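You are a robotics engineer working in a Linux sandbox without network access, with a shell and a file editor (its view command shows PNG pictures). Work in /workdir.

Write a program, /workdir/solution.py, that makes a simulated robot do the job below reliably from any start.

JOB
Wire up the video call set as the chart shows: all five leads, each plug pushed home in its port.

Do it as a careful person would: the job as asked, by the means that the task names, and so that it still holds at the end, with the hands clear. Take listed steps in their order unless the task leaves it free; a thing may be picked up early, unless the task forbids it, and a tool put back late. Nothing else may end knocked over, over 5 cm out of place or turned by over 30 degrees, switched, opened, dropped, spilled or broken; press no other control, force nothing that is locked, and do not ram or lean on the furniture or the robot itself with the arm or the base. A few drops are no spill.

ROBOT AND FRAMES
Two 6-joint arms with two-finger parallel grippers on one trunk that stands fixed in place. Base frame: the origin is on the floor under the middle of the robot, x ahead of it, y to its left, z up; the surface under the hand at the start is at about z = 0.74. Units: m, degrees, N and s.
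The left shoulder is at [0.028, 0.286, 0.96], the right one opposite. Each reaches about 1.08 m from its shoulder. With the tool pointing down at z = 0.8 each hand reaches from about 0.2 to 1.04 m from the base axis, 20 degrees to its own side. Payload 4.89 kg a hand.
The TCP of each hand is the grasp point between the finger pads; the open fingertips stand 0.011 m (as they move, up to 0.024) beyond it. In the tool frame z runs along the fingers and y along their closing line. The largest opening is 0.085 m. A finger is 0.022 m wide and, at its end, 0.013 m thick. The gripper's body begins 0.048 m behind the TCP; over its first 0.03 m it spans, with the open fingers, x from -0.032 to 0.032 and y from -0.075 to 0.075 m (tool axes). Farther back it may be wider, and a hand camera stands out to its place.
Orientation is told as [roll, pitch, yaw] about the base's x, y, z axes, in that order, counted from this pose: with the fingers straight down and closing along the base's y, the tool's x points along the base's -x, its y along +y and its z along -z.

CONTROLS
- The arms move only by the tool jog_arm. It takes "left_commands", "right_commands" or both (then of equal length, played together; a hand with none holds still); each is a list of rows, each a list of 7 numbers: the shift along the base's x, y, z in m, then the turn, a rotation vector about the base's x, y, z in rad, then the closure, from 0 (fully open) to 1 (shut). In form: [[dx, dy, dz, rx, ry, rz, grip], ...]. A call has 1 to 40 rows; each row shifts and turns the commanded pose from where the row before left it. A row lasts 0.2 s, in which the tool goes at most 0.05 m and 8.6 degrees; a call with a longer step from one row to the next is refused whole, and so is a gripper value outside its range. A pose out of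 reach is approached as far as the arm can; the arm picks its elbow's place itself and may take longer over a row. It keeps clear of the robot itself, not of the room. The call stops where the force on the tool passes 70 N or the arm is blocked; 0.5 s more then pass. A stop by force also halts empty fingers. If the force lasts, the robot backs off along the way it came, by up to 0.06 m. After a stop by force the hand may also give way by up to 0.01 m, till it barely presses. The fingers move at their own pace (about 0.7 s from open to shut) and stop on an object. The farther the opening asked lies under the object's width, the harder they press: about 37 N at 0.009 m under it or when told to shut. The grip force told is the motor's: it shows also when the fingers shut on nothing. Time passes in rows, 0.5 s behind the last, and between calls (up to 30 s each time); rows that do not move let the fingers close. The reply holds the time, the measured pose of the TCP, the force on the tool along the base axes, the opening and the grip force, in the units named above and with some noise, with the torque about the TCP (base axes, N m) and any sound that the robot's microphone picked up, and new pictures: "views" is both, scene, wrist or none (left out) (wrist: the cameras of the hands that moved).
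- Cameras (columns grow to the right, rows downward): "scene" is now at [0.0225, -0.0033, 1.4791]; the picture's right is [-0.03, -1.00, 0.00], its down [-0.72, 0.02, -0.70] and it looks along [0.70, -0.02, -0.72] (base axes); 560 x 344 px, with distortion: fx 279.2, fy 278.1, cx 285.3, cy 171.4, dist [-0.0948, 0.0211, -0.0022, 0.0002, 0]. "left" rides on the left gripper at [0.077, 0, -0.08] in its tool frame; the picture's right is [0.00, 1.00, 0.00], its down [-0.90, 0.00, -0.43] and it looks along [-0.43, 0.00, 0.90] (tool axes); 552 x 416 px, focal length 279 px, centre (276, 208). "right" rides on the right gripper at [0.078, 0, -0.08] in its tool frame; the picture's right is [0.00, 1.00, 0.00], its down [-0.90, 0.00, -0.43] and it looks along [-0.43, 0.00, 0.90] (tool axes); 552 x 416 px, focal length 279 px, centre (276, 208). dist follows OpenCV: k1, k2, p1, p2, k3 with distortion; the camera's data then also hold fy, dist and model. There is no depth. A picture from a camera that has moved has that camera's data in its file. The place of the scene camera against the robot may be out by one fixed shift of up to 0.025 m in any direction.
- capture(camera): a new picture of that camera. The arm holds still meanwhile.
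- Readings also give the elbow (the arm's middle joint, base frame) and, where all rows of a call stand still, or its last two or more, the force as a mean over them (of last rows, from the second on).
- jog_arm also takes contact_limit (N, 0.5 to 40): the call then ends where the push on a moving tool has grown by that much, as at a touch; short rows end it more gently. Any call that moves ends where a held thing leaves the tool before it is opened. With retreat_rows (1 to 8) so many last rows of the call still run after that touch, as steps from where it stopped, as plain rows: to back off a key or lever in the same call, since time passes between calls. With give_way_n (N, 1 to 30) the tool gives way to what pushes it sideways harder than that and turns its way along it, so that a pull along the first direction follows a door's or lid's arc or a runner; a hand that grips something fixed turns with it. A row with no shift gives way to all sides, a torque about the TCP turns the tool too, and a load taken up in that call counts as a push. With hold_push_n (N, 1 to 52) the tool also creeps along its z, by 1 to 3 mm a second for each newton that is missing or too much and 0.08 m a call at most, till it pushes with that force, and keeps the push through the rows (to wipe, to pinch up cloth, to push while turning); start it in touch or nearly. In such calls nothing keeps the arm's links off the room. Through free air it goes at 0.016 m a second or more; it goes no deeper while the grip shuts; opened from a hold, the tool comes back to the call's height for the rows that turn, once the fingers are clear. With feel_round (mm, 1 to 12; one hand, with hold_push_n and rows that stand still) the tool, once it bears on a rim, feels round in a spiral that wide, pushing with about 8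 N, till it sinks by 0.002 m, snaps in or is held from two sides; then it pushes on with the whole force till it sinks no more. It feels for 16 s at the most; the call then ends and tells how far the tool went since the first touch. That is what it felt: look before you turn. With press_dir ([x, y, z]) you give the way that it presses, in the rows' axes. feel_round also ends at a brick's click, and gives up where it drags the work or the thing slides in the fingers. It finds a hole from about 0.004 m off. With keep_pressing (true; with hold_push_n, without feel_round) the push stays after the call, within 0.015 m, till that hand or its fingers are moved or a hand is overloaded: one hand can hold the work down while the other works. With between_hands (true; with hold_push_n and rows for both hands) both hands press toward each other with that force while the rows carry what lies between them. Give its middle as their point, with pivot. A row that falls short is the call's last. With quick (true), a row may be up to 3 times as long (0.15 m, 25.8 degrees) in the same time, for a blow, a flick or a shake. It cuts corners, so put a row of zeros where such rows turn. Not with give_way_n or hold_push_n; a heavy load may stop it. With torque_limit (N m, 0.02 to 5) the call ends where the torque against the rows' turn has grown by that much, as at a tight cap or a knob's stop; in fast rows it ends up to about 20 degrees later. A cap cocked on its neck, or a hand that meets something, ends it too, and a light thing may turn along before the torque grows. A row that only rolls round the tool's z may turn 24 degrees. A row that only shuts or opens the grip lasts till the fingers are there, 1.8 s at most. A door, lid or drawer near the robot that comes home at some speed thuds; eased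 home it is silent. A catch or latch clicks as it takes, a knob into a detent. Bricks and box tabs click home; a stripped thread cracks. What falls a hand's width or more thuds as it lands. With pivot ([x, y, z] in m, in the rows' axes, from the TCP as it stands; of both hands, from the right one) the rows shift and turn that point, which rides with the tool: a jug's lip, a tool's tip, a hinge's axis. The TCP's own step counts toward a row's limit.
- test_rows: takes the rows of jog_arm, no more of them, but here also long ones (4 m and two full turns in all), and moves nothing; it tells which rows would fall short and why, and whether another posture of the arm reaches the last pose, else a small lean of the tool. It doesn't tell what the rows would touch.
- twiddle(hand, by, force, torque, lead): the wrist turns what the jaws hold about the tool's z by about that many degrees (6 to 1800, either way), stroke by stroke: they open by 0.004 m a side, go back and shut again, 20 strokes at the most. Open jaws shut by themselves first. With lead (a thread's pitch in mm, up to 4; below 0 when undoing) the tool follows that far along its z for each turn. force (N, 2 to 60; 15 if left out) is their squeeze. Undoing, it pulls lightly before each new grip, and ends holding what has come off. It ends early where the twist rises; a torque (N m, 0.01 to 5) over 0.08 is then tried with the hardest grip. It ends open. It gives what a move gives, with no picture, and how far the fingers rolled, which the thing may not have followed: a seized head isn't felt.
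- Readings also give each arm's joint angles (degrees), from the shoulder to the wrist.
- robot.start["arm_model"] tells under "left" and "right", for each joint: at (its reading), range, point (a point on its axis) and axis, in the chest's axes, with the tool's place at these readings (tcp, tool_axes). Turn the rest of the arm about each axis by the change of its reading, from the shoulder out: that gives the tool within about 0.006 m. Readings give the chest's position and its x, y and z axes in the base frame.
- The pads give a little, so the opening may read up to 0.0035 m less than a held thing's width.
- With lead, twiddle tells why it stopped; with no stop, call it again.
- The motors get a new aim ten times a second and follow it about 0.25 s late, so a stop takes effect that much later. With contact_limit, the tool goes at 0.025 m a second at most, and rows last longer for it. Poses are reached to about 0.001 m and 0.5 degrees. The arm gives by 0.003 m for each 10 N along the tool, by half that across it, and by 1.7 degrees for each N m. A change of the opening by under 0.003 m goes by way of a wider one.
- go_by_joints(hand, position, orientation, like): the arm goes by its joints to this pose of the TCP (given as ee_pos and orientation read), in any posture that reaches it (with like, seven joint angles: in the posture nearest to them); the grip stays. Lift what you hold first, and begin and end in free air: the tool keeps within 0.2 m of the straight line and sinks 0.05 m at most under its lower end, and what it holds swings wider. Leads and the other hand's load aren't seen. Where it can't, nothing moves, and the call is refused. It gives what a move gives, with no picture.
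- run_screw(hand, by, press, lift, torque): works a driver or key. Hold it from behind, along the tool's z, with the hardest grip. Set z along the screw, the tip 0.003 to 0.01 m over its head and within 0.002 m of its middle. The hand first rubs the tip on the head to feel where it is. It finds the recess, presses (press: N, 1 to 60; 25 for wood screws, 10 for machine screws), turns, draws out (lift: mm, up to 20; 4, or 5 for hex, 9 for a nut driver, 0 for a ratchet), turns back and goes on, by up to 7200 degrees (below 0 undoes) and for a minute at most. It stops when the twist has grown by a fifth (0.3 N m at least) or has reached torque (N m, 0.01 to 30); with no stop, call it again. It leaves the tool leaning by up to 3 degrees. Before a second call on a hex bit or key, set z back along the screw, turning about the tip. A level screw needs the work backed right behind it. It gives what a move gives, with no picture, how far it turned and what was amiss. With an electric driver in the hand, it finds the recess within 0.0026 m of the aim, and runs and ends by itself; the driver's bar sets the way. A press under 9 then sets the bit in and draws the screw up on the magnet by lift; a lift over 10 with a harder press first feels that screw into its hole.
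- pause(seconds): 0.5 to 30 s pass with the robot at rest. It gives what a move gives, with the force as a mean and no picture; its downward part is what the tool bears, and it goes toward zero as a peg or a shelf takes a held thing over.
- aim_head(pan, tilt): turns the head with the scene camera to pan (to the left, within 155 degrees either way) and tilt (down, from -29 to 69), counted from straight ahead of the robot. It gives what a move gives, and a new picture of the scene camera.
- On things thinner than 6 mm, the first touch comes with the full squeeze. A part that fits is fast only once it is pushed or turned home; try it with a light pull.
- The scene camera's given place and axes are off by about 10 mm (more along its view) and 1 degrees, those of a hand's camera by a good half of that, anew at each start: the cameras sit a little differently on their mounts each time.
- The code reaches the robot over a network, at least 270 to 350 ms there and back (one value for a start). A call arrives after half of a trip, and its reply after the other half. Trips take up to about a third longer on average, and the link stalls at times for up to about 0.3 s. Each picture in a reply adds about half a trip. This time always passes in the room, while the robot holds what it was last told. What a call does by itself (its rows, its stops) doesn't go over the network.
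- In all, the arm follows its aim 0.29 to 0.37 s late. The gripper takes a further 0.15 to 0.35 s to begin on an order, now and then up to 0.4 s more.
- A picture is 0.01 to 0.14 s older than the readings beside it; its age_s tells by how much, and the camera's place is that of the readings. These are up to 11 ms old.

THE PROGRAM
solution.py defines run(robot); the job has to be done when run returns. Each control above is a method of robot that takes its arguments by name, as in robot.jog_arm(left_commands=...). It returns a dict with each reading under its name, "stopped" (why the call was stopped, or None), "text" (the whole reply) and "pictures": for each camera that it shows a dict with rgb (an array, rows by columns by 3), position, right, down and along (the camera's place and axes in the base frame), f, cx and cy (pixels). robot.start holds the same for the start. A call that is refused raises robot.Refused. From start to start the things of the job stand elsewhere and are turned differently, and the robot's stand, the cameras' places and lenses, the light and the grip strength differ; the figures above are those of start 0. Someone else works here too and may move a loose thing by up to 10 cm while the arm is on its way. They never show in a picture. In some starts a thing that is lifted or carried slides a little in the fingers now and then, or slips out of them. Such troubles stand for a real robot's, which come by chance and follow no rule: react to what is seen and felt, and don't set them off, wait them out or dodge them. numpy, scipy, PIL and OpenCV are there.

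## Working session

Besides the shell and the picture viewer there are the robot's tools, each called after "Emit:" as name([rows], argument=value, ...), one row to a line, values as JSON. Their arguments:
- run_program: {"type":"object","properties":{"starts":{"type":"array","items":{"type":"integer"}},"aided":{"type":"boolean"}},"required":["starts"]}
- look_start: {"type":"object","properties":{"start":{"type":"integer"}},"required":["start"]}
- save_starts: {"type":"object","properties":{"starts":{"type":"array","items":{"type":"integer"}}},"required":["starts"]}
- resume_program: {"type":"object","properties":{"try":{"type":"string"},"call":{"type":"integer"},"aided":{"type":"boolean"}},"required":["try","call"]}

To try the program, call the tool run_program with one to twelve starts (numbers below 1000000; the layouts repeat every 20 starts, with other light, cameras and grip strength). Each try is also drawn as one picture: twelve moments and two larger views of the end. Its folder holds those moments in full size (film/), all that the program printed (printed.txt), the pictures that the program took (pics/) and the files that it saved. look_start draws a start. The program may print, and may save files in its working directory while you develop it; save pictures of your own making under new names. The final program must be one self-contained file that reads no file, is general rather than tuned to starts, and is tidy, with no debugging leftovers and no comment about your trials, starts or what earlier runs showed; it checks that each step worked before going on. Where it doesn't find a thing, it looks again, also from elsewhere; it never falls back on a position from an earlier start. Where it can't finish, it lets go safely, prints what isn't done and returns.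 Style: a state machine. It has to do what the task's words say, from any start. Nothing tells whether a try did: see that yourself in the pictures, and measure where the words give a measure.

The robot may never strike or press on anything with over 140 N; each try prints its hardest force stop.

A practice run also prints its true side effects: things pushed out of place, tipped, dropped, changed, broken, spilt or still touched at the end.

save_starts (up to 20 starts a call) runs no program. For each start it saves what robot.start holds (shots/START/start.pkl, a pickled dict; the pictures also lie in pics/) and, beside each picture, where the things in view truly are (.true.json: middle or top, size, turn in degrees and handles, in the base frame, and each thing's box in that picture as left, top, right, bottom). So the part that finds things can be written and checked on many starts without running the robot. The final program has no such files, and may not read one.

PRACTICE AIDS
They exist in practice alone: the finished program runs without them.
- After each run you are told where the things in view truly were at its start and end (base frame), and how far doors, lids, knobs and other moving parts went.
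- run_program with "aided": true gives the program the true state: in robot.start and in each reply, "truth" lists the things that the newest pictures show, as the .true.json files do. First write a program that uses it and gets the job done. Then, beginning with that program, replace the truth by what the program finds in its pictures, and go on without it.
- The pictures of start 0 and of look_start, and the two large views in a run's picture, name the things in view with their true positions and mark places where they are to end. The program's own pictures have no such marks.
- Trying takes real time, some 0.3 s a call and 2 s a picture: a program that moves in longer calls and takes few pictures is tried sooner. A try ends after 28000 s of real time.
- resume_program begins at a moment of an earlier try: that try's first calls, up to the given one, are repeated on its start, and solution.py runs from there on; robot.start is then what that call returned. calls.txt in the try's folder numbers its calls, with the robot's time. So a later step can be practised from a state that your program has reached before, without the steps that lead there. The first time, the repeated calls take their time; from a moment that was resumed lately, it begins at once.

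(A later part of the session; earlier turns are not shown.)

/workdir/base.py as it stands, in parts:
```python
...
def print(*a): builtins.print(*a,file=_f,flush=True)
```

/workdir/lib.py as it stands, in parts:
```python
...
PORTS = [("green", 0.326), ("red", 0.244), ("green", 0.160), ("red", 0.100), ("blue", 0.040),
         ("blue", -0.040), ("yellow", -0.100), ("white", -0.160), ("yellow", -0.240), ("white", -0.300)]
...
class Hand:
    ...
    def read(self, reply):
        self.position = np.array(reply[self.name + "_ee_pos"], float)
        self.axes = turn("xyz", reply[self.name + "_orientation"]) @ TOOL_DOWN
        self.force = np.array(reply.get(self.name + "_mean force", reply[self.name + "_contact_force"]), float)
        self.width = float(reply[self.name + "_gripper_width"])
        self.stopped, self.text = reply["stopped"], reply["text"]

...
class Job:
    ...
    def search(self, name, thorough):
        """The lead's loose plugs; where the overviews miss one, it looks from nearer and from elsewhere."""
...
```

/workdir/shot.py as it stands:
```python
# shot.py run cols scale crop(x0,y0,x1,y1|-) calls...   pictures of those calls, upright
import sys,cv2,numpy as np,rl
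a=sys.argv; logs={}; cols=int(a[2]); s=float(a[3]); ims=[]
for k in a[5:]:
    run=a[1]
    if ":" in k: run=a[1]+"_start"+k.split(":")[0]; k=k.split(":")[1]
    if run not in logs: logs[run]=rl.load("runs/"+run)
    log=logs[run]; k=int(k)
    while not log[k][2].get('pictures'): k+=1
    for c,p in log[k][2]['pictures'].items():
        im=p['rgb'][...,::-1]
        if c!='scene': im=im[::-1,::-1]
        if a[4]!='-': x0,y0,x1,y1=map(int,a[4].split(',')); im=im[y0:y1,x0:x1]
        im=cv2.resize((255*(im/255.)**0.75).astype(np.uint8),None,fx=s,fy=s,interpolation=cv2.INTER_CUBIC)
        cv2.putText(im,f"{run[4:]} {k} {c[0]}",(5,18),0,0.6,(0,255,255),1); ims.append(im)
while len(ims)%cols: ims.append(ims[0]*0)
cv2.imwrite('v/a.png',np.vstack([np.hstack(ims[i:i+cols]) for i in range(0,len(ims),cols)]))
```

```bash
cd /workdir && for s in 14 17 19; do python3 sum.py 017_start$s | cut -c1-200 | head -26; done
```

```text
== 017_start14 [715.1 31.8 739.9 0.1] (cpu 13.9)
  ok: 1 0 8 9 7 2 5 4
  #168 p3 r[-25 274] y13 q1.04 try 1 PULL_CLEAR tilt 0 yaw -11 shift -54 clr 0.0 entry [8. 16.] 
      #175 [-78. 271 23] F [0.7 -0.3 1.6] w12.2 r 5 LIM | grasp #175-177>PULL_CLEAR w2.2 g31 | #180 [-111 235 31] F [1.1 1.2 0. ] w2.2 r 12 LIM | pull_clear #178-183 | #184 [-102 191 235] F [-0.3 -0.2
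  ok: 1
      overview #209-215 seated 01245789
  #216 p3 r[-39 159] y-1 q0.44 try 0 
      overview #218-227 seated 01245789
  #228 p6 y[-37 -219] y33 q1.05 try 1 PULL_CLEAR tilt 0 yaw 37 shift -53 clr 0.0 entry [-12. 16.] 
      #235 [-80 -247 28] F [-0.5 0. 0.6] w11.5 r 5 LIM | grasp #235-237 w11.9 g0 | overview #238-248 seated 01245789
  #249 p6 y[-31 -225] y35 q1.02 try 2 PULL_CLEAR tilt 0 yaw 15 shift -82 clr 0.0 entry [-8. 20.] 
      #256 [-100 -266 29] F [0.4 0.2 1.2] w11.5 r 4 LIM | grasp #256-258 w11.5 g0 | overview #259-274 seated 01245789
  #275 p6 y[-30 -237] y31 q0.82 try 2 PULL_CLEAR tilt 0 yaw 23 shift -73 clr 0.0 entry [-8. 20.] 
      #281 [-95 -271 27] F [0.1 1.2 1.6] w12.3 r 5 LIM | grasp #281-286 w12.0 g0 | overview #287-298 seated 01245789
  #299 p6 y[-27 -243] y26 q0.70 try 2 PULL_CLEAR tilt 0 yaw 18 shift -73 clr 0.0 entry [-12. 20.] 
      #306 [-91. -275 28] F [-0.3 0.3 0.9] w11.9 r 4 LIM | grasp #306-308 w11.9 g0 | overview #309-319 seated 01245789
  #320 p6 y[-35 -254] y-153 q0.59 try 3 
      overview #323-333 seated 01245789
  #334 p6 y[-33 -254] y-153 q0.60 try 4 
      overview #337-346 seated 01245789
  #347 p6 y[-29 -251] y-153 q0.62 try 5 
      overview #350-360 seated 01245789
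  #361 p6 y[-34 -254] y-150 q0.59 try 6 
      overview #364-374 seated 01245789
  #375 p6 y[-33 -254] y-154 q0.61 try 7 
      overview #378-387 seated 01245789
== 017_start17 [713.9 31.7 739.6 -0. ] (cpu 14.3)
  ok: 8 9 6 7 5 4 3se 0 1s
      overview #191-199 seated 013456789
  #200 p2 g[-28 112] y-1 q0.89 try 1 PULL_CLEAR tilt 0 yaw -5 shift -54 clr 0.0 entry [0. 16.] 
      #206 [-82 113 27] F [0.7 1.2 1. ] w12.3 r 4 LIM | grasp #206-211 w12.3 g0 | overview #212-218 seated 013456789
  #219 p2 g[-32 90] y-20 q0.79 try 1 
      overview #221-229 seated 013456789
  #230 p2 g[-33 91] y-20 q0.83 try 2 
  #236 p2 g[-32 91] y-20 q0.86 try 3 
      overview #239-245 seated 013456789
  #246 p2 g[-33 90] y-20 q0.81 try 4 
  #254 p2 g[-31 90] y-20 q0.77 try 5 
      overview #257-263 seated 013456789
  #264 p2 g[-32 91] y-20 q0.77 try 6 
      overview #266-272 seated 013456789
  #273 p2 g[-32 90] y-20 q0.78 try 7 
  #279 p2 g[-33 90] y-20 q0.78 try 8 
      overview #282-288 seated 013456789
  #289 p2 g[-31 91] y-20 q0.78 try 9 
      overview #291-297 seated 013456789
  #298 p2 g[-32 91] y-20 q0.79 try 10 
      overview #300-308 seated 013456789
  #309 p2 g[-31 91] y-20 q0.80 try 11 
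  #315 p2 g[-31 90] y-20 q0.80 try 12 
      overview #318-324 seated 013456789
  #325 p2 g[-32 90] y-20 q0.81 try 13 
== 017_start19 [764.9 -68.4 739.7 -0. ] (cpu 14.6)
  ok: 1 0 2 8 9se
  #118 p6 y[-59 -225] y-38 q0.99 try 1 CARRY tilt 22 yaw -38 shift -2 clr 4.5 entry [12. 16.] back 
      #128 [-69 -219 37] F [-0.9 -0.6 0.1] w0.0 r 3 LEFT | grasp #126-130>SET_DOWN w0.0 g29 | set_down #131-133
  ok: 7 5 4
  #192 p3 r[-53 246] y23 q0.90 try 1 PULL_CLEAR tilt 0 yaw 19 shift -55 clr 0.0 entry [8. -12.] 
      grasp #199-200>PULL_CLEAR w2.8 g41 | pull_clear #201-206
  #211 p3 r[-57 185] y0 q1.03 try 1 SET_DOWN tilt 15 yaw 0 shift -18  entry [8. 0.] 
      grasp #219-222>SET_DOWN w20.0 g40 | set_down #223-228
  #233 p3 r[-71 125] y-26 q0.96 try 1 SET_DOWN tilt 0 yaw -26 shift 12  
      grasp #239-240>SET_DOWN w19.8 g41 | set_down #241-246 | #247 [-98 191 236] F [0.8 0.3 -0.1] w85.1 heard: thud
  #251 p3 r[-41 138] y-23 q0.97 try 1 PULL_CLEAR tilt 0 yaw -23 shift -45 clr 0.0 entry [-8. -16.] 
      #258 [-82 154 28] F [0.2 -0.7 2.4] w12.1 r 5 LIM | grasp #258-260 w12.1 g0
  #265 p3 r[-40 140] y-22 q0.96 try 2 PULL_CLEAR tilt 0 yaw -26 shift -75 clr 0.0 entry [-8. -16.] 
      #272 [-110. 169 29. ] F [-0.1 0.4 1.8] w12.1 r 5 LIM | grasp #272-274 w12.1 g0
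  #279 p6 y[-46 -229] y-15 q0.89 try 2 PULL_CLEAR tilt 0 yaw -7 shift -63 clr 0.0 entry [0. -16.] 
      grasp #286-287>PULL_CLEAR w2.6 g41 | #291 [-193 -146 31] F [2.4 -0.7 0.3] w2.6 r 30 LIM | pull_clear #288-294 | #295 [-100 -190 235] F [-0.7 -0.8 -0.3] w85.1 heard: pop | overview #295-304 seate
  ok: 7 6se
  #346 p3 r[-41 141] y-21 q1.01 try 3 PULL_CLEAR tilt 0 yaw -25 shift -45 clr 0.0 entry [-8. -16.] 
      #353 [-80 156 29. ] F [-0.6 -0.4 1.6] w11.7 r 5 LIM | grasp #353-355 w12.3 g0
  #360 p3 r[-39 143] y-21 q1.01 try 4 PULL_CLEAR tilt 0 yaw -25 shift -75 clr 0.0 entry [-8. -16.] 
      #367 [-108 172 28. ] F [-0.5 0.7 1.2] w12.3 r 5 LIM | grasp #367-372 w12.2 g0
  #377 p3 r[-39 145] y-21 q1.01 try 5 PULL_CLEAR tilt 0 yaw -21 shift -45 clr 0.0 entry [-8. -16.] 
      #384 [-81. 160 28] F [-0.3 -0.3 1.4] w11.4 r 5 LIM | grasp #384-386 w11.4 g0
  #391 p3 r[-36 145] y-21 q0.99 try 6 PULL_CLEAR tilt 0 yaw -25 shift -75 clr 0.0 entry [-8. -16.] 
      #398 [-105 173 27] F [0.5 0.3 1.6] w12.0 r 4 LIM | grasp #398-400 w12.0 g0
```

```bash
cd /workdir && python3 shot.py 017 3 1.0 - 14:169 14:216 14:229 17:201 17:220 19:252 13:311 13:341 18:178
```

```text
(no output)
```

View /workdir/v/a.png

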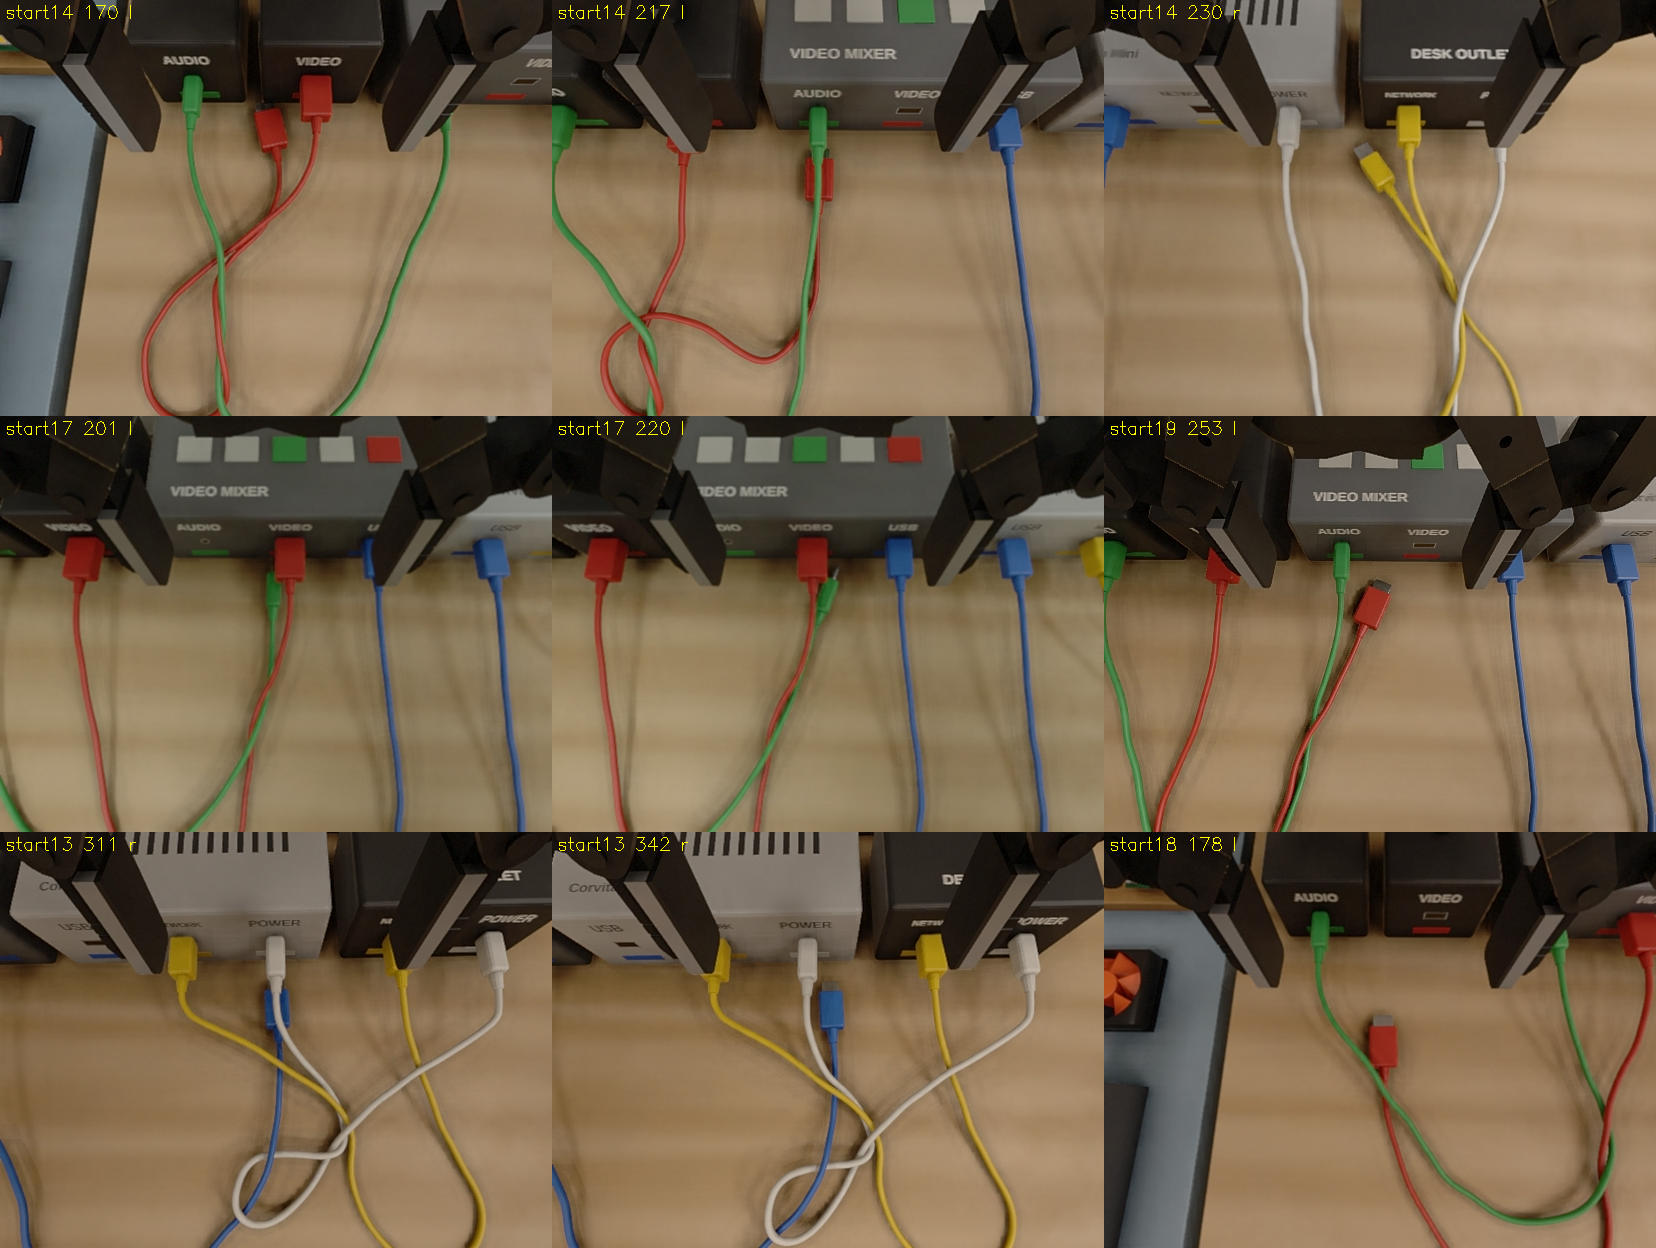

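```bash
cd /workdir && cat > t_drag.py <<'E'
import re,glob,numpy as np,pickle
from lib import PORTS
np.set_printoptions(precision=2,suppress=True,linewidth=200)
P=[];O=[]
for d in sorted(glob.glob('runs/01[467]_start*')):
    L=[l for l in open(d+'/dbg.txt').read().split('\n') if not l.startswith(' ')]
    prev=None; ep=[]
    for l in L:
        if l.startswith('overview') and '|' in l:
            cur={int(m[1]):(m[2],float(m[3]),float(m[4]),float(m[5]),float(m[6])) for m in re.finditer(r'(\d) (\w)\[(-?\d+) (-?\d+)\] y(-?\d+) q([\d.]+)',l)}
            if prev and [e.split()[0] for e in ep]==['inspect','approach','grasp','carry','insert','release']:
                p=int(re.search(r'port (\d)',ep[0])[1]); A=prev[p]
                for i,b in prev.items():
                    if i==p or i not in cur or min(b[4],cur[i][4])<0.6 or min(b[2],cur[i][2])<-430: continue
                    rec=(d[5:],p,i,A[1:4],PORTS[p][1]*1e3,b[1:4],cur[i][1:4])
                    (P if b[0]==A[0] else O).append(rec)
            prev=cur; ep=[]
        else: ep.append(l)
pickle.dump((P,O),open('v/drag.pkl','wb'))
A=np.array([r[3] for r in P]); T=np.array([r[4] for r in P]); B=np.array([r[5] for r in P]); B2=np.array([r[6] for r in P])
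dA=np.c_[-15-A[:,0],T-A[:,1],-A[:,2]]; dB=B2-B; side=np.sign(B[:,1]-A[:,1])
print(len(P))
o=np.argsort(dA[:,1]*side)
for k in o: print('A x%4d yaw%4d | dAy toward B %4d | B x%4d -> %4d  dBy away %4d  yaw %4d -> %4d'%(A[k,0],A[k,2]*side[k],dA[k,1]*side[k],B[k,0],B2[k,0],dB[k,1]*side[k],B[k,2]*side[k],B2[k,2]*side[k])) if k%2==0 else 0
X=np.c_[np.ones(len(P)),dA[:,0],dA[:,1]*side,dA[:,2]*side,B[:,0]-A[:,0]]
for name,y in (('dx',dB[:,0]),('dy',dB[:,1]*side)):
    c=np.linalg.lstsq(X,y,rcond=None)[0]; print(name,c,'sd',y.std().round(1),'res',(y-X@c).std().round(1))
d=np.array([np.hypot(*(np.array(r[6])-r[5])[:2]) for r in O]); print('others',len(O),[(t,(d>t).sum()) for t in (10,20,40,60)])
E
python3 t_drag.py
```

```text
81
A x-137 yaw -15 | dAy toward B -261 | B x-126 -> -132  dBy away   -9  yaw   -9 ->   66
A x -38 yaw  -1 | dAy toward B -226 | B x -37 ->  -35  dBy away   -2  yaw   -2 ->   26
A x -38 yaw -16 | dAy toward B -187 | B x -24 ->  -24  dBy away   -4  yaw   -5 ->   27
A x -44 yaw  32 | dAy toward B -186 | B x -76 ->  -74  dBy away   -3  yaw   32 ->   42
A x-162 yaw -19 | dAy toward B -178 | B x-176 -> -176  dBy away    5  yaw   26 ->   32
A x-159 yaw  15 | dAy toward B -175 | B x-186 -> -181  dBy away    0  yaw   18 ->   60
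A x -27 yaw  30 | dAy toward B -170 | B x -57 ->  -58  dBy away    0  yaw   32 ->   32
A x-164 yaw  -5 | dAy toward B -147 | B x-159 -> -150  dBy away    3  yaw   -5 ->   54
A x-107 yaw  -5 | dAy toward B -144 | B x-101 ->  -96  dBy away   -2  yaw   -5 ->   34
A x-166 yaw  24 | dAy toward B -137 | B x-190 -> -187  dBy away    0  yaw   24 ->   56
A x-119 yaw   1 | dAy toward B -123 | B x-120 -> -115  dBy away    1  yaw    1 ->   31
A x -63 yaw  29 | dAy toward B -119 | B x -92 ->  -93  dBy away    0  yaw   28 ->   29
A x -52 yaw  -3 | dAy toward B -113 | B x -43 ->  -29  dBy away   38  yaw  -25 ->  -10
A x -43 yaw  14 | dAy toward B -106 | B x -59 ->  -49  dBy away   -1  yaw   15 ->   36
A x -88 yaw -21 | dAy toward B -104 | B x -67 ->  -68  dBy away    0  yaw  -23 ->   -9
A x -84 yaw -17 | dAy toward B  -54 | B x -67 ->  -66  dBy away    0  yaw  -15 ->    1
A x-159 yaw  -6 | dAy toward B  -52 | B x-154 -> -155  dBy away   -2  yaw   -6 ->   -5
A x -28 yaw  34 | dAy toward B  -47 | B x -37 ->  -49  dBy away   -8  yaw   19 ->   27
A x-135 yaw  23 | dAy toward B  -38 | B x-157 -> -155  dBy away    3  yaw   21 ->   35
A x-137 yaw -31 | dAy toward B  -32 | B x-106 ->  -92  dBy away    5  yaw  -31 ->   15
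A x -35 yaw   8 | dAy toward B  -24 | B x -42 ->  -41  dBy away    0  yaw    7 ->    7
A x-101 yaw  -4 | dAy toward B  -22 | B x-100 ->  -99  dBy away    1  yaw    0 ->   -8
A x -84 yaw   1 | dAy toward B  -19 | B x -81 ->  -82  dBy away    1  yaw    1 ->    2
A x -49 yaw  64 | dAy toward B  -17 | B x -87 ->  -87  dBy away    2  yaw   48 ->   50
A x-134 yaw   7 | dAy toward B  -16 | B x-141 -> -138  dBy away    4  yaw    6 ->   18
A x-123 yaw   5 | dAy toward B  -11 | B x-128 -> -130  dBy away   -1  yaw    5 ->    7
A x -94 yaw  31 | dAy toward B   -9 | B x-132 -> -132  dBy away    2  yaw   35 ->   32
A x-171 yaw  18 | dAy toward B   12 | B x-190 -> -184  dBy away   20  yaw   19 ->   50
A x-164 yaw -32 | dAy toward B   15 | B x-130 -> -112  dBy away   -3  yaw  -57 ->  -59
A x -56 yaw   9 | dAy toward B   19 | B x -66 ->  -65  dBy away    2  yaw   10 ->    5
A x-120 yaw   2 | dAy toward B   24 | B x-123 -> -121  dBy away   -1  yaw    3 ->    0
A x-149 yaw  12 | dAy toward B   31 | B x-161 -> -160  dBy away    1  yaw    9 ->   11
A x -63 yaw -10 | dAy toward B   31 | B x -69 ->  -57  dBy away    0  yaw  -11 ->  -20
A x-134 yaw -33 | dAy toward B   38 | B x-102 ->  -95  dBy away    1  yaw  -27 ->  -47
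A x -90 yaw  -3 | dAy toward B   43 | B x -87 ->  -84  dBy away    3  yaw   -3 ->  -14
A x -51 yaw   0 | dAy toward B   46 | B x -51 ->  -49  dBy away    1  yaw    0 ->   -4
A x-147 yaw  26 | dAy toward B   61 | B x-174 -> -171  dBy away   43  yaw   27 ->   61
A x -87 yaw -10 | dAy toward B   67 | B x -77 ->  -53  dBy away    5  yaw  -10 ->  -23
A x-104 yaw   6 | dAy toward B   76 | B x-110 ->  -69  dBy away   18  yaw    6 ->  -19
A x -93 yaw  20 | dAy toward B   81 | B x-114 ->  -63  dBy away   34  yaw   20 ->   -9
A x-120 yaw -24 | dAy toward B   82 | B x -96 ->  -90  dBy away    2  yaw  -24 ->  -45
dx [ 4.5   0.05  0.04  0.12 -0.09] sd 10.8 res 10.0
dy [ 1.38  0.06  0.04  0.03 -0.12] sd 11.7 res 10.6
others 627 [(10, np.int64(17)), (20, np.int64(12)), (40, np.int64(5)), (60, np.int64(4))]
```

```bash
cd /workdir; ls; wc -l src/*.py; cat build.sh; cat src/a_head.py src/b_view.py
```

```text
base.py
build.sh
dbg.py
dbg.txt
e1.py
e2.py
e3.py
ed.py
geo.py
lib.py
lib_prev.py
mont.py
old
pics
rl.py
runs
rv.py
shot.py
shots
solution.py
src
start0
sum.py
sum0.py
t_cal.py
t_col.py
t_drag.py
t_false.py
t_find.py
t_find2.py
t_gap.py
t_held.py
t_held0.py
t_hover.py
t_ins.py
t_j.py
t_k.py
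t_mic.py
t_o.py
t_pad.py
t_plan.py
t_plug.py
t_pose.py
t_reg.py
t_settle.py
t_shape.py
t_skew.py
t_v.py
t_walk.py
up.py
v
views.pkl
vis.py
x_drag.py
   85 src/a_head.py
  129 src/b_view.py
  185 src/c_row.py
  208 src/d_plug.py
  192 src/e_plan.py
   56 src/f_hand.py
  385 src/g_job.py
 1240 total
#!/bin/sh
cd /workdir; cat src/*.py > lib.py; cat lib.py dbg.py > solution.py
"""Wires up the video call set: five leads, ten plugs, each pushed home in the port of its colour."""
from collections import Counter, namedtuple
from enum import Enum, auto
from functools import lru_cache

import cv2
import numpy as np
from scipy import ndimage
from scipy.optimize import least_squares
from scipy.spatial.distance import cdist
from scipy.spatial.transform import Rotation

MM = 0.001
AHEAD, LEFT, UP = np.eye(3)
TOOL_DOWN = np.diag([-1.0, 1.0, -1.0])
TABLE_Z = 0.74
WOOD = np.array([137.0, 107.0, 72.0], np.float32)

# The chart's ports from left to right: colour, and nominal place along the row of boxes.
PORTS = [("green", 0.326), ("red", 0.244), ("green", 0.160), ("red", 0.100), ("blue", 0.040),
         ("blue", -0.040), ("yellow", -0.100), ("white", -0.160), ("yellow", -0.240), ("white", -0.300)]
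PORT_HEIGHT = 0.030
RIM_WIDTH = 0.0011
STRIP_HEIGHT = 0.0134
STRIP_SIZE = (0.028, 0.006)
FOOT_RECESS = 0.0023

# Each lead's plug: its body (length, width, height), the radius of its edges, the length of its metal tip,
# the port's hole, whether that is round, and the mix of colour channels in which the plug stands out.
Kind = namedtuple("Kind", "body radius tip hole is_round mix")
KINDS = {"red": Kind((0.030, 0.020, 0.0105), 0.0017, 0.009, (0.0145, 0.0050), False, (1.0, -1.0, 0.0)),
         "green": Kind((0.028, 0.011, 0.011), 0.0029, 0.014, (0.0040, 0.0040), True, (-1.0, 1.0, 0.0)),
         "blue": Kind((0.028, 0.017, 0.0095), 0.0016, 0.009, (0.0125, 0.0050), False, (-1.0, 0.0, 1.0)),
         "yellow": Kind((0.026, 0.015, 0.013), 0.0018, 0.013, (0.0122, 0.0085), False, (0.5, 0.5, -1.0)),
         "white": Kind((0.028, 0.012, 0.012), 0.0026, 0.010, (0.0060, 0.0060), True, (-0.7, 0.0, 1.0))}
SLEEVE_LENGTH = 0.010
SLEEVE_RADIUS = 0.0035
CABLE_LENGTH = 0.40
CABLE_WIDTH = 0.004

FULL_OPENING = 0.085
PAD_HALF_WIDTH = 0.011
PAD_LENGTH = 0.0372
PAD_EDGE_OFFSET = 0.0042
PAD_EDGE_WIDTH = 0.0064


def turn(axis, degrees):
    return Rotation.from_euler(axis, degrees, degrees=True).as_matrix()


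def rotation(vector):
    return cv2.Rodrigues(np.array(vector, float))[0]


def rotation_vector(matrix):
    return Rotation.from_matrix(matrix).as_rotvec()


def tool_axes(yaw, tilt, roll=0.0):
    """Tool orientation with the fingers leaning forward by tilt, heading along yaw."""
    return turn("z", yaw) @ turn("x", roll) @ turn("y", -tilt) @ TOOL_DOWN


def fingertip(opening):
    """How far the fingertips stand beyond the TCP; they swing on links as the gripper shuts."""
    return np.sqrt(0.0575 ** 2 - (opening / 2 - 0.0057) ** 2) - 0.0333


def ramp(value, low, high):
    return np.clip((value - low) / (high - low), 0.0, 1.0)


def heading(yaw):
    return turn("z", yaw) @ AHEAD


def wrapped(degrees):
    return (degrees + 180.0) % 360.0 - 180.0


def box_points(low, high, step):
    """A grid of points that fills a box."""
    lines = [np.linspace(a, b, int(np.ceil((b - a) / step)) + 1) for a, b in zip(low, high)]
    return np.stack(np.meshgrid(*lines), -1).reshape(-1, 3)


# ---------------------------------------------------------------- pictures

class Camera:
    """A hand camera: its mount in the tool frame and the colour balance that makes the table's wood neutral."""

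    def __init__(self, picture, position, axes):
        self.position = (np.array(picture["position"], float) - position) @ axes
        told = np.array([picture["right"], picture["down"], picture["along"]], float).T
        self.axes = Rotation.from_matrix(axes.T @ told).as_matrix()
        self.focal = float(picture["f"])
        self.centre = np.array([picture["cx"], picture["cy"]], float) - 0.5
        self.error = np.zeros(6)
        self.gain = np.ones(3, np.float32)

    def mount(self, error=None):
        error = self.error if error is None else error
        return self.position + self.axes @ error[:3], self.axes @ rotation(error[3:])

    def balance(self, rgb):
        hue, saturation, value = cv2.split(cv2.cvtColor(np.ascontiguousarray(rgb), cv2.COLOR_RGB2HSV))
        wood = (hue > 7) & (hue < 24) & (saturation > 75) & (saturation < 170) & (value > 60)
        if wood.mean() >= 0.05:
            self.gain = WOOD / np.median(rgb[wood], axis=0).astype(np.float32)
        return rgb.astype(np.float32) * self.gain


class View:
    """One picture of a hand camera, with the tool's pose and the opening at that moment."""

    def __init__(self, camera, rgb, position, axes, opening):
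        self.camera = camera
        self.rgb = camera.balance(rgb)
        self.position, self.axes, self.opening = position, axes, opening
        self.maps = {}

    def pose(self, error=None):
        position, axes = self.camera.mount(error)
        return self.position + self.axes @ position, self.axes @ axes

    def project(self, points, error=None):
        position, axes = self.pose(error)
        local = (points - position) @ axes
        return local[..., :2] / np.maximum(local[..., 2:], 1e-3) * self.camera.focal + self.camera.centre

    def on_level(self, pixels, z):
        """The points at height z that the pixels show."""
        position, axes = self.pose()
        rays = np.c_[(pixels - self.camera.centre) / self.camera.focal, np.ones(len(pixels))] @ axes.T
        return position + rays * (z - position[2]) / np.minimum(rays[:, 2:], -1e-3)

    def inside(self, pixels, margin=2):
        height, width = self.rgb.shape[:2]
        return ((pixels[..., 0] > margin) & (pixels[..., 0] < width - 1 - margin)
                & (pixels[..., 1] > margin) & (pixels[..., 1] < height - 1 - margin))

    def sample(self, image, points):
        """The image's values at a grid of points of the room."""
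        return pick(image, self.project(points))

    def colour(self, name):
        """How much each pixel looks like that lead's colour, from 0 to 1."""
        if name not in self.maps:
            r, g, b = cv2.split(cv2.GaussianBlur(self.rgb, (0, 0), 0.6))
            if name == "red":
                score = ramp((r - np.maximum(g, b)) / (r + 15), 0.33, 0.52)
            elif name == "green":
                score = ramp((g - np.maximum(r, b)) / (g + 15), 0.06, 0.28)
            elif name == "blue":
                score = ramp((b - r) / (b + 15), 0.15, 0.45) * ramp((b - g) / (b + 15), 0.05, 0.2)
            elif name == "yellow":
                score = ramp((g - b) / (g + 15), 0.42, 0.66) * ramp(g / (r + 1), 0.6, 0.7) * ramp(r / (g + 1), 0.9, 1.05)
            else:
                score = ramp(b / (r + 1), 0.64, 0.78) * ramp(b, 65, 95) * ramp(r / (b + 1), 0.8, 0.95)
            self.maps[name] = score.astype(np.float32)
        return self.maps[name]

    def contrast(self, name):
        """A mix of the channels that is high on that lead and near zero on wood, lit or shaded."""
        return (self.rgb / WOOD) @ np.float32(KINDS[name].mix)

    def wood_around(self, point):
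        """The share of bare wood on a ring round a point of the table."""
        angles = np.linspace(0, 2 * np.pi, 24, endpoint=False)
        pixels = self.project(point + 0.024 * np.c_[np.cos(angles), np.sin(angles), 0 * angles])
        r, g, b = (pick(self.rgb, pixels) / WOOD).T
        wood = (g > 0.3) & (abs(r - g) < 0.2 * g) & (abs(b - g) < 0.3 * g)
        return wood.sum() / max(np.sum(~self.hidden(pixels)), 8)

    def hidden(self, pixels):
        """Which of the pixels lie outside the picture or on the hand's own fingers."""
        if "fingers" not in self.maps:
            mask = np.zeros(self.rgb.shape[:2], np.float32)
            half, tip = self.opening / 2, fingertip(self.opening)
            for side in (1, -1):
                for y, z in (((half, half + 0.009), (tip - 0.04, tip + MM)), ((half, half + 0.016), (tip - 0.04, tip - 0.007)),
                             ((half - 0.012 * ramp(half, 0.015, 0.04), half + 0.034), (tip - 0.075, tip - 0.036))):
                    corners = np.array([(x, side * b, c) for x in (-0.012, 0.012) for b in y for c in z])
                    outline = self.project(self.position + corners @ self.axes.T)
                    cv2.fillConvexPoly(mask, cv2.convexHull(np.int32(np.round(outline))), 1.0)
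            self.maps["fingers"] = mask
        return ~self.inside(pixels) | (pick(self.maps["fingers"], pixels) > 0.0)


def pick(image, pixels):
    """The image's values at a list or a grid of pixels."""
    grid = np.clip(pixels, -100, 2000).astype(np.float32).reshape(-1, *pixels.shape[-2:])
    return cv2.remap(image, grid, None, cv2.INTER_LINEAR).reshape(pixels.shape[:-1] + image.shape[2:])


def plane_grid(half_u, half_v, step):
    return np.meshgrid(*(np.arange(-round(half / step), round(half / step) + 1) * step for half in (half_u, half_v)))


def soft_shape(u, v, size, blur, is_round=False):
    """A blurred rectangle or disc."""
    if is_round:
        return ramp(size[0] / 2 - np.hypot(u, v), -blur, blur)
    return ramp(size[0] / 2 - abs(u), -blur, blur) * ramp(size[1] / 2 - abs(v), -blur, blur)


def peak(score, needed):
    """Offset (columns, rows) of the highest score from the middle, to a fraction of a cell; None if it is unclear."""
    i, j = np.unravel_index(np.argmax(score), score.shape)
    if score[i, j] < needed or not (0 < i < score.shape[0] - 1 and 0 < j < score.shape[1] - 1):
        return None
    shift = [0.5 * (a - c) / min(a - 2 * b + c, -1e-9) for a, b, c in (score[i, j - 1:j + 2], score[i - 1:i + 2, j])]
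    return np.array([j, i]) + shift - (np.array(score.shape[::-1]) - 1) / 2
```

```bash
cd /workdir; cat src/e_plan.py
```

```text
# ---------------------------------------------------------------- which plug next

def cable_course(a, b):
    """A guess at how the cable of two plugs runs, seen from above, from the one plug to the other."""
    t = np.linspace(0.0, 1.0, 50)[:, None]
    ends = [plug.points(np.outer((0.014, -0.014), AHEAD))[:, :2] for plug in (a, b)]
    courses = [(1 - t) ** 2 * ((1 + 2 * t) * ends[0][1] - 3 * t * reach * a.axes[:2, 0])
               + t ** 2 * ((3 - 2 * t) * ends[1][1] - 3 * (1 - t) * reach * b.axes[:2, 0])
               for reach in np.arange(0.02, 0.36, 0.015)]
    course = min(courses, key=lambda line: abs(np.linalg.norm(np.diff(line, axis=0), axis=1).sum() - CABLE_LENGTH))
    return np.vstack([ends[0], course, ends[1][::-1]])


def order_costs(row, loose, seated):
    """For each open port, how much clutter must be faced in all if its plug goes next and the rest in their best order."""
    seats = [seat(row, index) for index in range(len(PORTS))]
    partner = {i: j for i in range(len(PORTS)) for j in range(len(PORTS)) if i != j and PORTS[i][0] == PORTS[j][0]}

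    @lru_cache(None)
    def course(port, is_loose, partner_is_loose):
        return cable_course(loose[port] if is_loose else seats[port],
                            loose[partner[port]] if partner_is_loose else seats[partner[port]])

    def nearness(port, points, reach):
        return np.exp(-(np.linalg.norm(points - loose[port].position[:2], axis=-1).min() / reach) ** 2)

    @lru_cache(None)
    def covered(port, by, partner_is_loose):
        """How near a loose plug lies to a seated plug and its half of the cable."""
        line = course(by, False, partner_is_loose)
        return nearness(port, line[:30], 0.028) + 2.0 * nearness(port, line[:4], 0.04)

    @lru_cache(None)
    def swept(port, by, partner_is_loose):
        """How near a loose plug lies to the ground that another lead's cable crosses when its plug is carried."""
        return 0.5 * nearness(port, np.linspace(course(by, True, partner_is_loose), course(by, False, partner_is_loose), 10)[1:, 8:], 0.02)

    @lru_cache(None)
    def cost(port, waiting):
        rest = waiting - {port}
        now = sum(covered(port, by, partner[by] in waiting) for by in (seated | set(loose)) - waiting)
        now += sum(swept(other, port, partner[port] in waiting) for other in rest - {partner[port]})
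        return now + min((cost(other, rest) for other in rest), default=0.0)

    return {port: cost(port, frozenset(loose)) for port in loose}


# ---------------------------------------------------------------- how to grip it

MAX_YAW = 115.0
DEEP, SHALLOW = 0.001, 0.0045
FINGER_GAP = 0.004
RELEASE_GAP = 0.006


class Grip:
    """A place for the fingers on a thing that lies on the table. With an entry, they come down shut at that offset,
    slip in sideways and only then open; the exits are the steps that bring the thing out from under others."""

    def __init__(self, row, point, yaw, tilt, width, height):
        self.row, self.yaw, self.tilt, self.width, self.height = row, yaw, tilt, width, height
        self.axes = tool_axes(yaw, tilt)
        self.point = np.r_[point[:2], row.table + PAD_HALF_WIDTH * abs(np.sin(np.radians(tilt)))]
        self.opening = width + 2 * FINGER_GAP
        self.clearance, self.entry, self.exits = DEEP, None, []

    def lost_depth(self, plug):
        """How much higher than at its lowest corner the fingertips' slanting edge is where the plug's body begins."""
        behind = (plug.position - self.point) @ heading(self.yaw) + PAD_HALF_WIDTH - plug.size[0] / 2
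        return max(behind, 0.0) * np.tan(np.radians(self.tilt))

    def tip(self, clearance=None):
        """The middle of the fingertips when their lowest corner is that high over the table."""
        return self.point + UP * (self.clearance if clearance is None else clearance)

    def tcp(self, clearance=None):
        return self.tip(clearance) - self.axes[:, 2] * fingertip(self.width)

    @property
    def hover(self):
        return self.height + 1.2 * MM


def hand_gap(points, tip, axes, opening):
    """About how far the nearest of the points stays outside the gripper, the space between its fingers and its camera."""
    local = (points - tip) @ axes
    depth, half = -local[:, 2], opening / 2
    across = np.interp(depth, (0.035, 0.038, 0.069, 0.072), (PAD_HALF_WIDTH, 0.020, 0.020, 0.038))
    along = np.interp(depth, (0.0, 0.010, 0.048, 0.072), (half + 0.008, half + 0.013, half + 0.033, 0.075))
    gaps = np.maximum(np.maximum(abs(local[:, 0]) - across, abs(local[:, 1]) - along), -depth)
    return min(gaps.min(), np.linalg.norm(local - [0.078, 0.0, -0.11], axis=1).min() - 0.04)


def is_crossed(cables, point, yaw, opening):
    """Whether a cable lies where fingers with that heading and opening come down."""
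    x, y, _ = ((cables - point) @ turn("z", yaw)).T
    return np.sum((abs(x) < PAD_HALF_WIDTH + 3 * MM) & (abs(y) < opening / 2 + 0.009)) > 2


class Clutter:
    """What stands round a loose plug: the boxes, the other plugs and the stiff start of the seated ones' cables
    as solid points, and the cables that may be pushed aside."""

    def __init__(self, row, plug, others, seated, cables):
        self.row, self.plug, self.cables = row, plug, cables
        self.overhead = np.vstack([row.port(0)] + [part for index in seated for part in seat(row, index).parts()])
        stiff = [seat(row, index).points(box_points((-0.050, 0.0, -0.004), (-0.025, 0.0, 0.0), 0.005)) for index in seated]
        self.fixed = np.vstack([row.solid(), self.overhead] + stiff)
        solid = np.vstack([self.fixed] + [part for other in others for part in other.parts()])
        distance = np.linalg.norm((solid - plug.position)[:, :2], axis=1)
        self.solid = solid[distance < distance.min() + 0.25]
        x, y, _ = ((cables - plug.position) @ plug.axes).T
        self.is_covered = np.sum((x > -plug.size[0] / 2) & (x < plug.size[0] / 2 + plug.kind.tip + 0.006)
                                 & (abs(y) < plug.size[1] / 2 + 3 * MM)) > 2

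    def has_room(self, grip):
        return abs(grip.yaw) <= MAX_YAW and all(
            hand_gap(self.solid, grip.tip(clearance), grip.axes, grip.opening) > MM for clearance in (DEEP, 0.025, 0.06))

    def suits_port(self, grip, index):
        """Whether the hand, holding the plug like this, can push it home and open there."""
        home = seat(self.row, index)
        change = turn("z", home.yaw - self.plug.yaw)
        tip = home.position + change @ (grip.tip() - self.plug.position)
        return hand_gap(self.fixed, tip, change @ grip.axes, grip.width + 2 * RELEASE_GAP) > 1.5 * MM

    def plan_entry(self, grip, cables):
        """Finds the nearest offset at which shut fingers can come down free of cables, to push them off from there."""
        grip.entry = np.zeros(3)
        for offset in sorted(box_points((-0.06, -0.06, 0.0), (0.06, 0.06, 0.0), 0.004), key=np.linalg.norm):
            if not is_crossed(cables, grip.point + offset, grip.yaw, 0.006):
                path = [grip.tip(grip.hover) + share * offset for share in (0.25, 0.5, 0.75, 1.0)]
                path += [grip.tip(clearance) + offset for clearance in (0.035, 0.06)]
                if all(hand_gap(self.solid, tip, grip.axes, 0.002) > MM for tip in path):
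                    grip.entry = offset
                    return

    def best(self, grips, wary):
        """The first grip that is free of cables, else the most upright one, made shallow so as to stay above them."""
        if not grips:
            return None
        free = [grip for grip in grips if not is_crossed(self.cables, grip.point, grip.yaw, grip.opening)]
        body = np.vstack(self.plug.parts())
        if free and not (wary or self.is_covered):
            grip = free[0]
        else:
            grip = min(grips, key=lambda grip: grip.tilt)
            grip.clearance = max(SHALLOW - grip.lost_depth(self.plug), DEEP)
            self.plan_entry(grip, np.vstack([self.cables, body]) if wary or self.is_covered else self.cables)
            grip.exits.append(grip.entry)
            body = body + grip.entry
        if cdist(body[:, :2], self.overhead[:, :2]).min() < 0.005:
            grip.exits.append(-heading(self.row.yaw) * (self.row.from_base(body)[:, 0].max() + 0.045))
        return grip

    def body_grips(self, reversals, tilts, shifts):
        plug = self.plug
        grips = [Grip(self.row, plug.points(AHEAD * shift), wrapped(plug.yaw + reversal), tilt, *plug.size[1:])
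                 for reversal in reversals for tilt in tilts for shift in shifts]
        return [grip for grip in grips if grip.lost_depth(plug) < 0.0055 and self.has_room(grip)]

    def port_grips(self, index):
        """The grips with which the plug can be taken straight to its port."""
        return [grip for grip in self.body_grips((0,), (15, 8, 22, 28), (-0.002, 0.0, -0.005)) if self.suits_port(grip, index)]

    def shift_grips(self):
        """The grips with which it can at least be laid elsewhere."""
        return self.body_grips((0, 180), (0, 15, 28), (0.0, -0.006, 0.006, -0.012, 0.012, -0.018))

    def cable_grips(self, view):
        """Grips along the plug's cable, first those with no other cable beside them."""
        free, crowded = [], []
        for point, yaw in list(trace_cable(view, self.row, self.plug))[1::2]:
            grip = Grip(self.row, point, (yaw + 90.0) % 180.0 - 90.0, 0.0, CABLE_WIDTH, 2 * CABLE_WIDTH)
            grip.clearance = 0.0
            if self.has_room(grip):
                beside = self.cables[abs((self.cables - point) @ heading(yaw + 90.0)) > 0.006]
                (crowded if is_crossed(beside, point, yaw, grip.opening) else free).append(grip)
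        return free + crowded

    def free_place(self, toward=None):
        """A place near by, in about that direction, where the plug would lie clear of everything."""
        y = self.row.from_base(self.plug.position)[1]
        places = self.row.to_base(box_points((-0.20, np.clip(y - 0.08, -0.35, 0.25), 0.0), (-0.08, np.clip(y + 0.08, -0.27, 0.33), 0.0), 0.005))
        ways = (places - self.plug.position) * [1, 1, 0]
        score = np.minimum(cdist(places[:, :2], np.vstack([self.cables, self.solid])[:, :2]).min(axis=1), 0.032)
        score -= 0.12 * np.linalg.norm(ways, axis=1)
        if toward is not None:
            score -= ways @ toward / np.linalg.norm(toward) < np.maximum(0.5 * np.linalg.norm(ways, axis=1), 0.03)
        return places[np.argmax(score)]
```

```bash
cd /workdir; cat src/f_hand.py
```

```text
# ---------------------------------------------------------------- the hands

class Hand:
    """One arm: its readings, the pose that it was last told to hold, and its camera."""

    def __init__(self, robot, name, side):
        self.robot, self.name, self.side = robot, name, side
        self.read(robot.start)
        self.aim, self.aim_axes = self.position, self.axes
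        self.grip = 0.0
        self.camera = Camera(robot.capture(camera=name)["pictures"][name], self.position, self.axes)

    def read(self, reply):
        self.position = np.array(reply[self.name + "_ee_pos"], float)
        self.axes = turn("xyz", reply[self.name + "_orientation"]) @ TOOL_DOWN
        self.force = np.array(reply.get(self.name + "_mean force", reply[self.name + "_contact_force"]), float)
        self.width = float(reply[self.name + "_gripper_width"])
        self.stopped, self.text = reply["stopped"], reply["text"]

    def jog(self, rows, **options):
        """Plays the rows, and keeps the aim in step with the arm."""
        rows = [[float(value) for value in row] for row in rows]
        self.read(self.robot.jog_arm(**{self.name + "_commands": rows}, **options))
        for row in rows:
            self.aim, self.aim_axes = self.aim + row[:3], rotation(row[3:6]) @ self.aim_axes
        miss, twist = self.position - self.aim, rotation_vector(self.axes @ self.aim_axes.T)
        share = 0.0
        if self.stopped or "hold_push_n" in options:
            share = 1.0
        elif np.linalg.norm(self.force) < 2.5:
            share = 1.0 if np.linalg.norm(miss) > 7 * MM or np.linalg.norm(twist) > 0.025 else 0.25
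        self.aim, self.aim_axes = self.aim + share * miss, rotation(share * twist) @ self.aim_axes

    def move(self, position=None, axes=None, opening=None, step=0.035, rest=1, **options):
        """Goes straight to a pose; returns whether the call ran to its end."""
        if opening is not None:
            self.grip = 1.0 - opening / FULL_OPENING
        shift = np.zeros(3) if position is None else position - self.aim
        twist = np.zeros(3) if axes is None else rotation_vector(axes @ self.aim_axes.T)
        count = int(np.ceil(max(np.linalg.norm(shift) / step, np.linalg.norm(twist) / 0.12, 1)))
        rows = [[*shift / count, *twist / count, self.grip]] * count + [[0.0] * 6 + [self.grip]] * rest
        for first in range(0, len(rows), 40):
            self.jog(rows[first:first + 40], **options)
            if self.stopped:
                return False
        return True

    def is_at(self, position, axes):
        return np.linalg.norm(self.position - position) < 0.008 and np.linalg.norm(rotation_vector(self.axes @ axes.T)) < 0.04

    def look(self):
        rgb = self.robot.capture(camera=self.name)["pictures"][self.name]["rgb"]
        opening = FULL_OPENING if self.grip == 0.0 else self.width
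        return View(self.camera, rgb, (self.aim + self.position) / 2, self.axes, opening)
```

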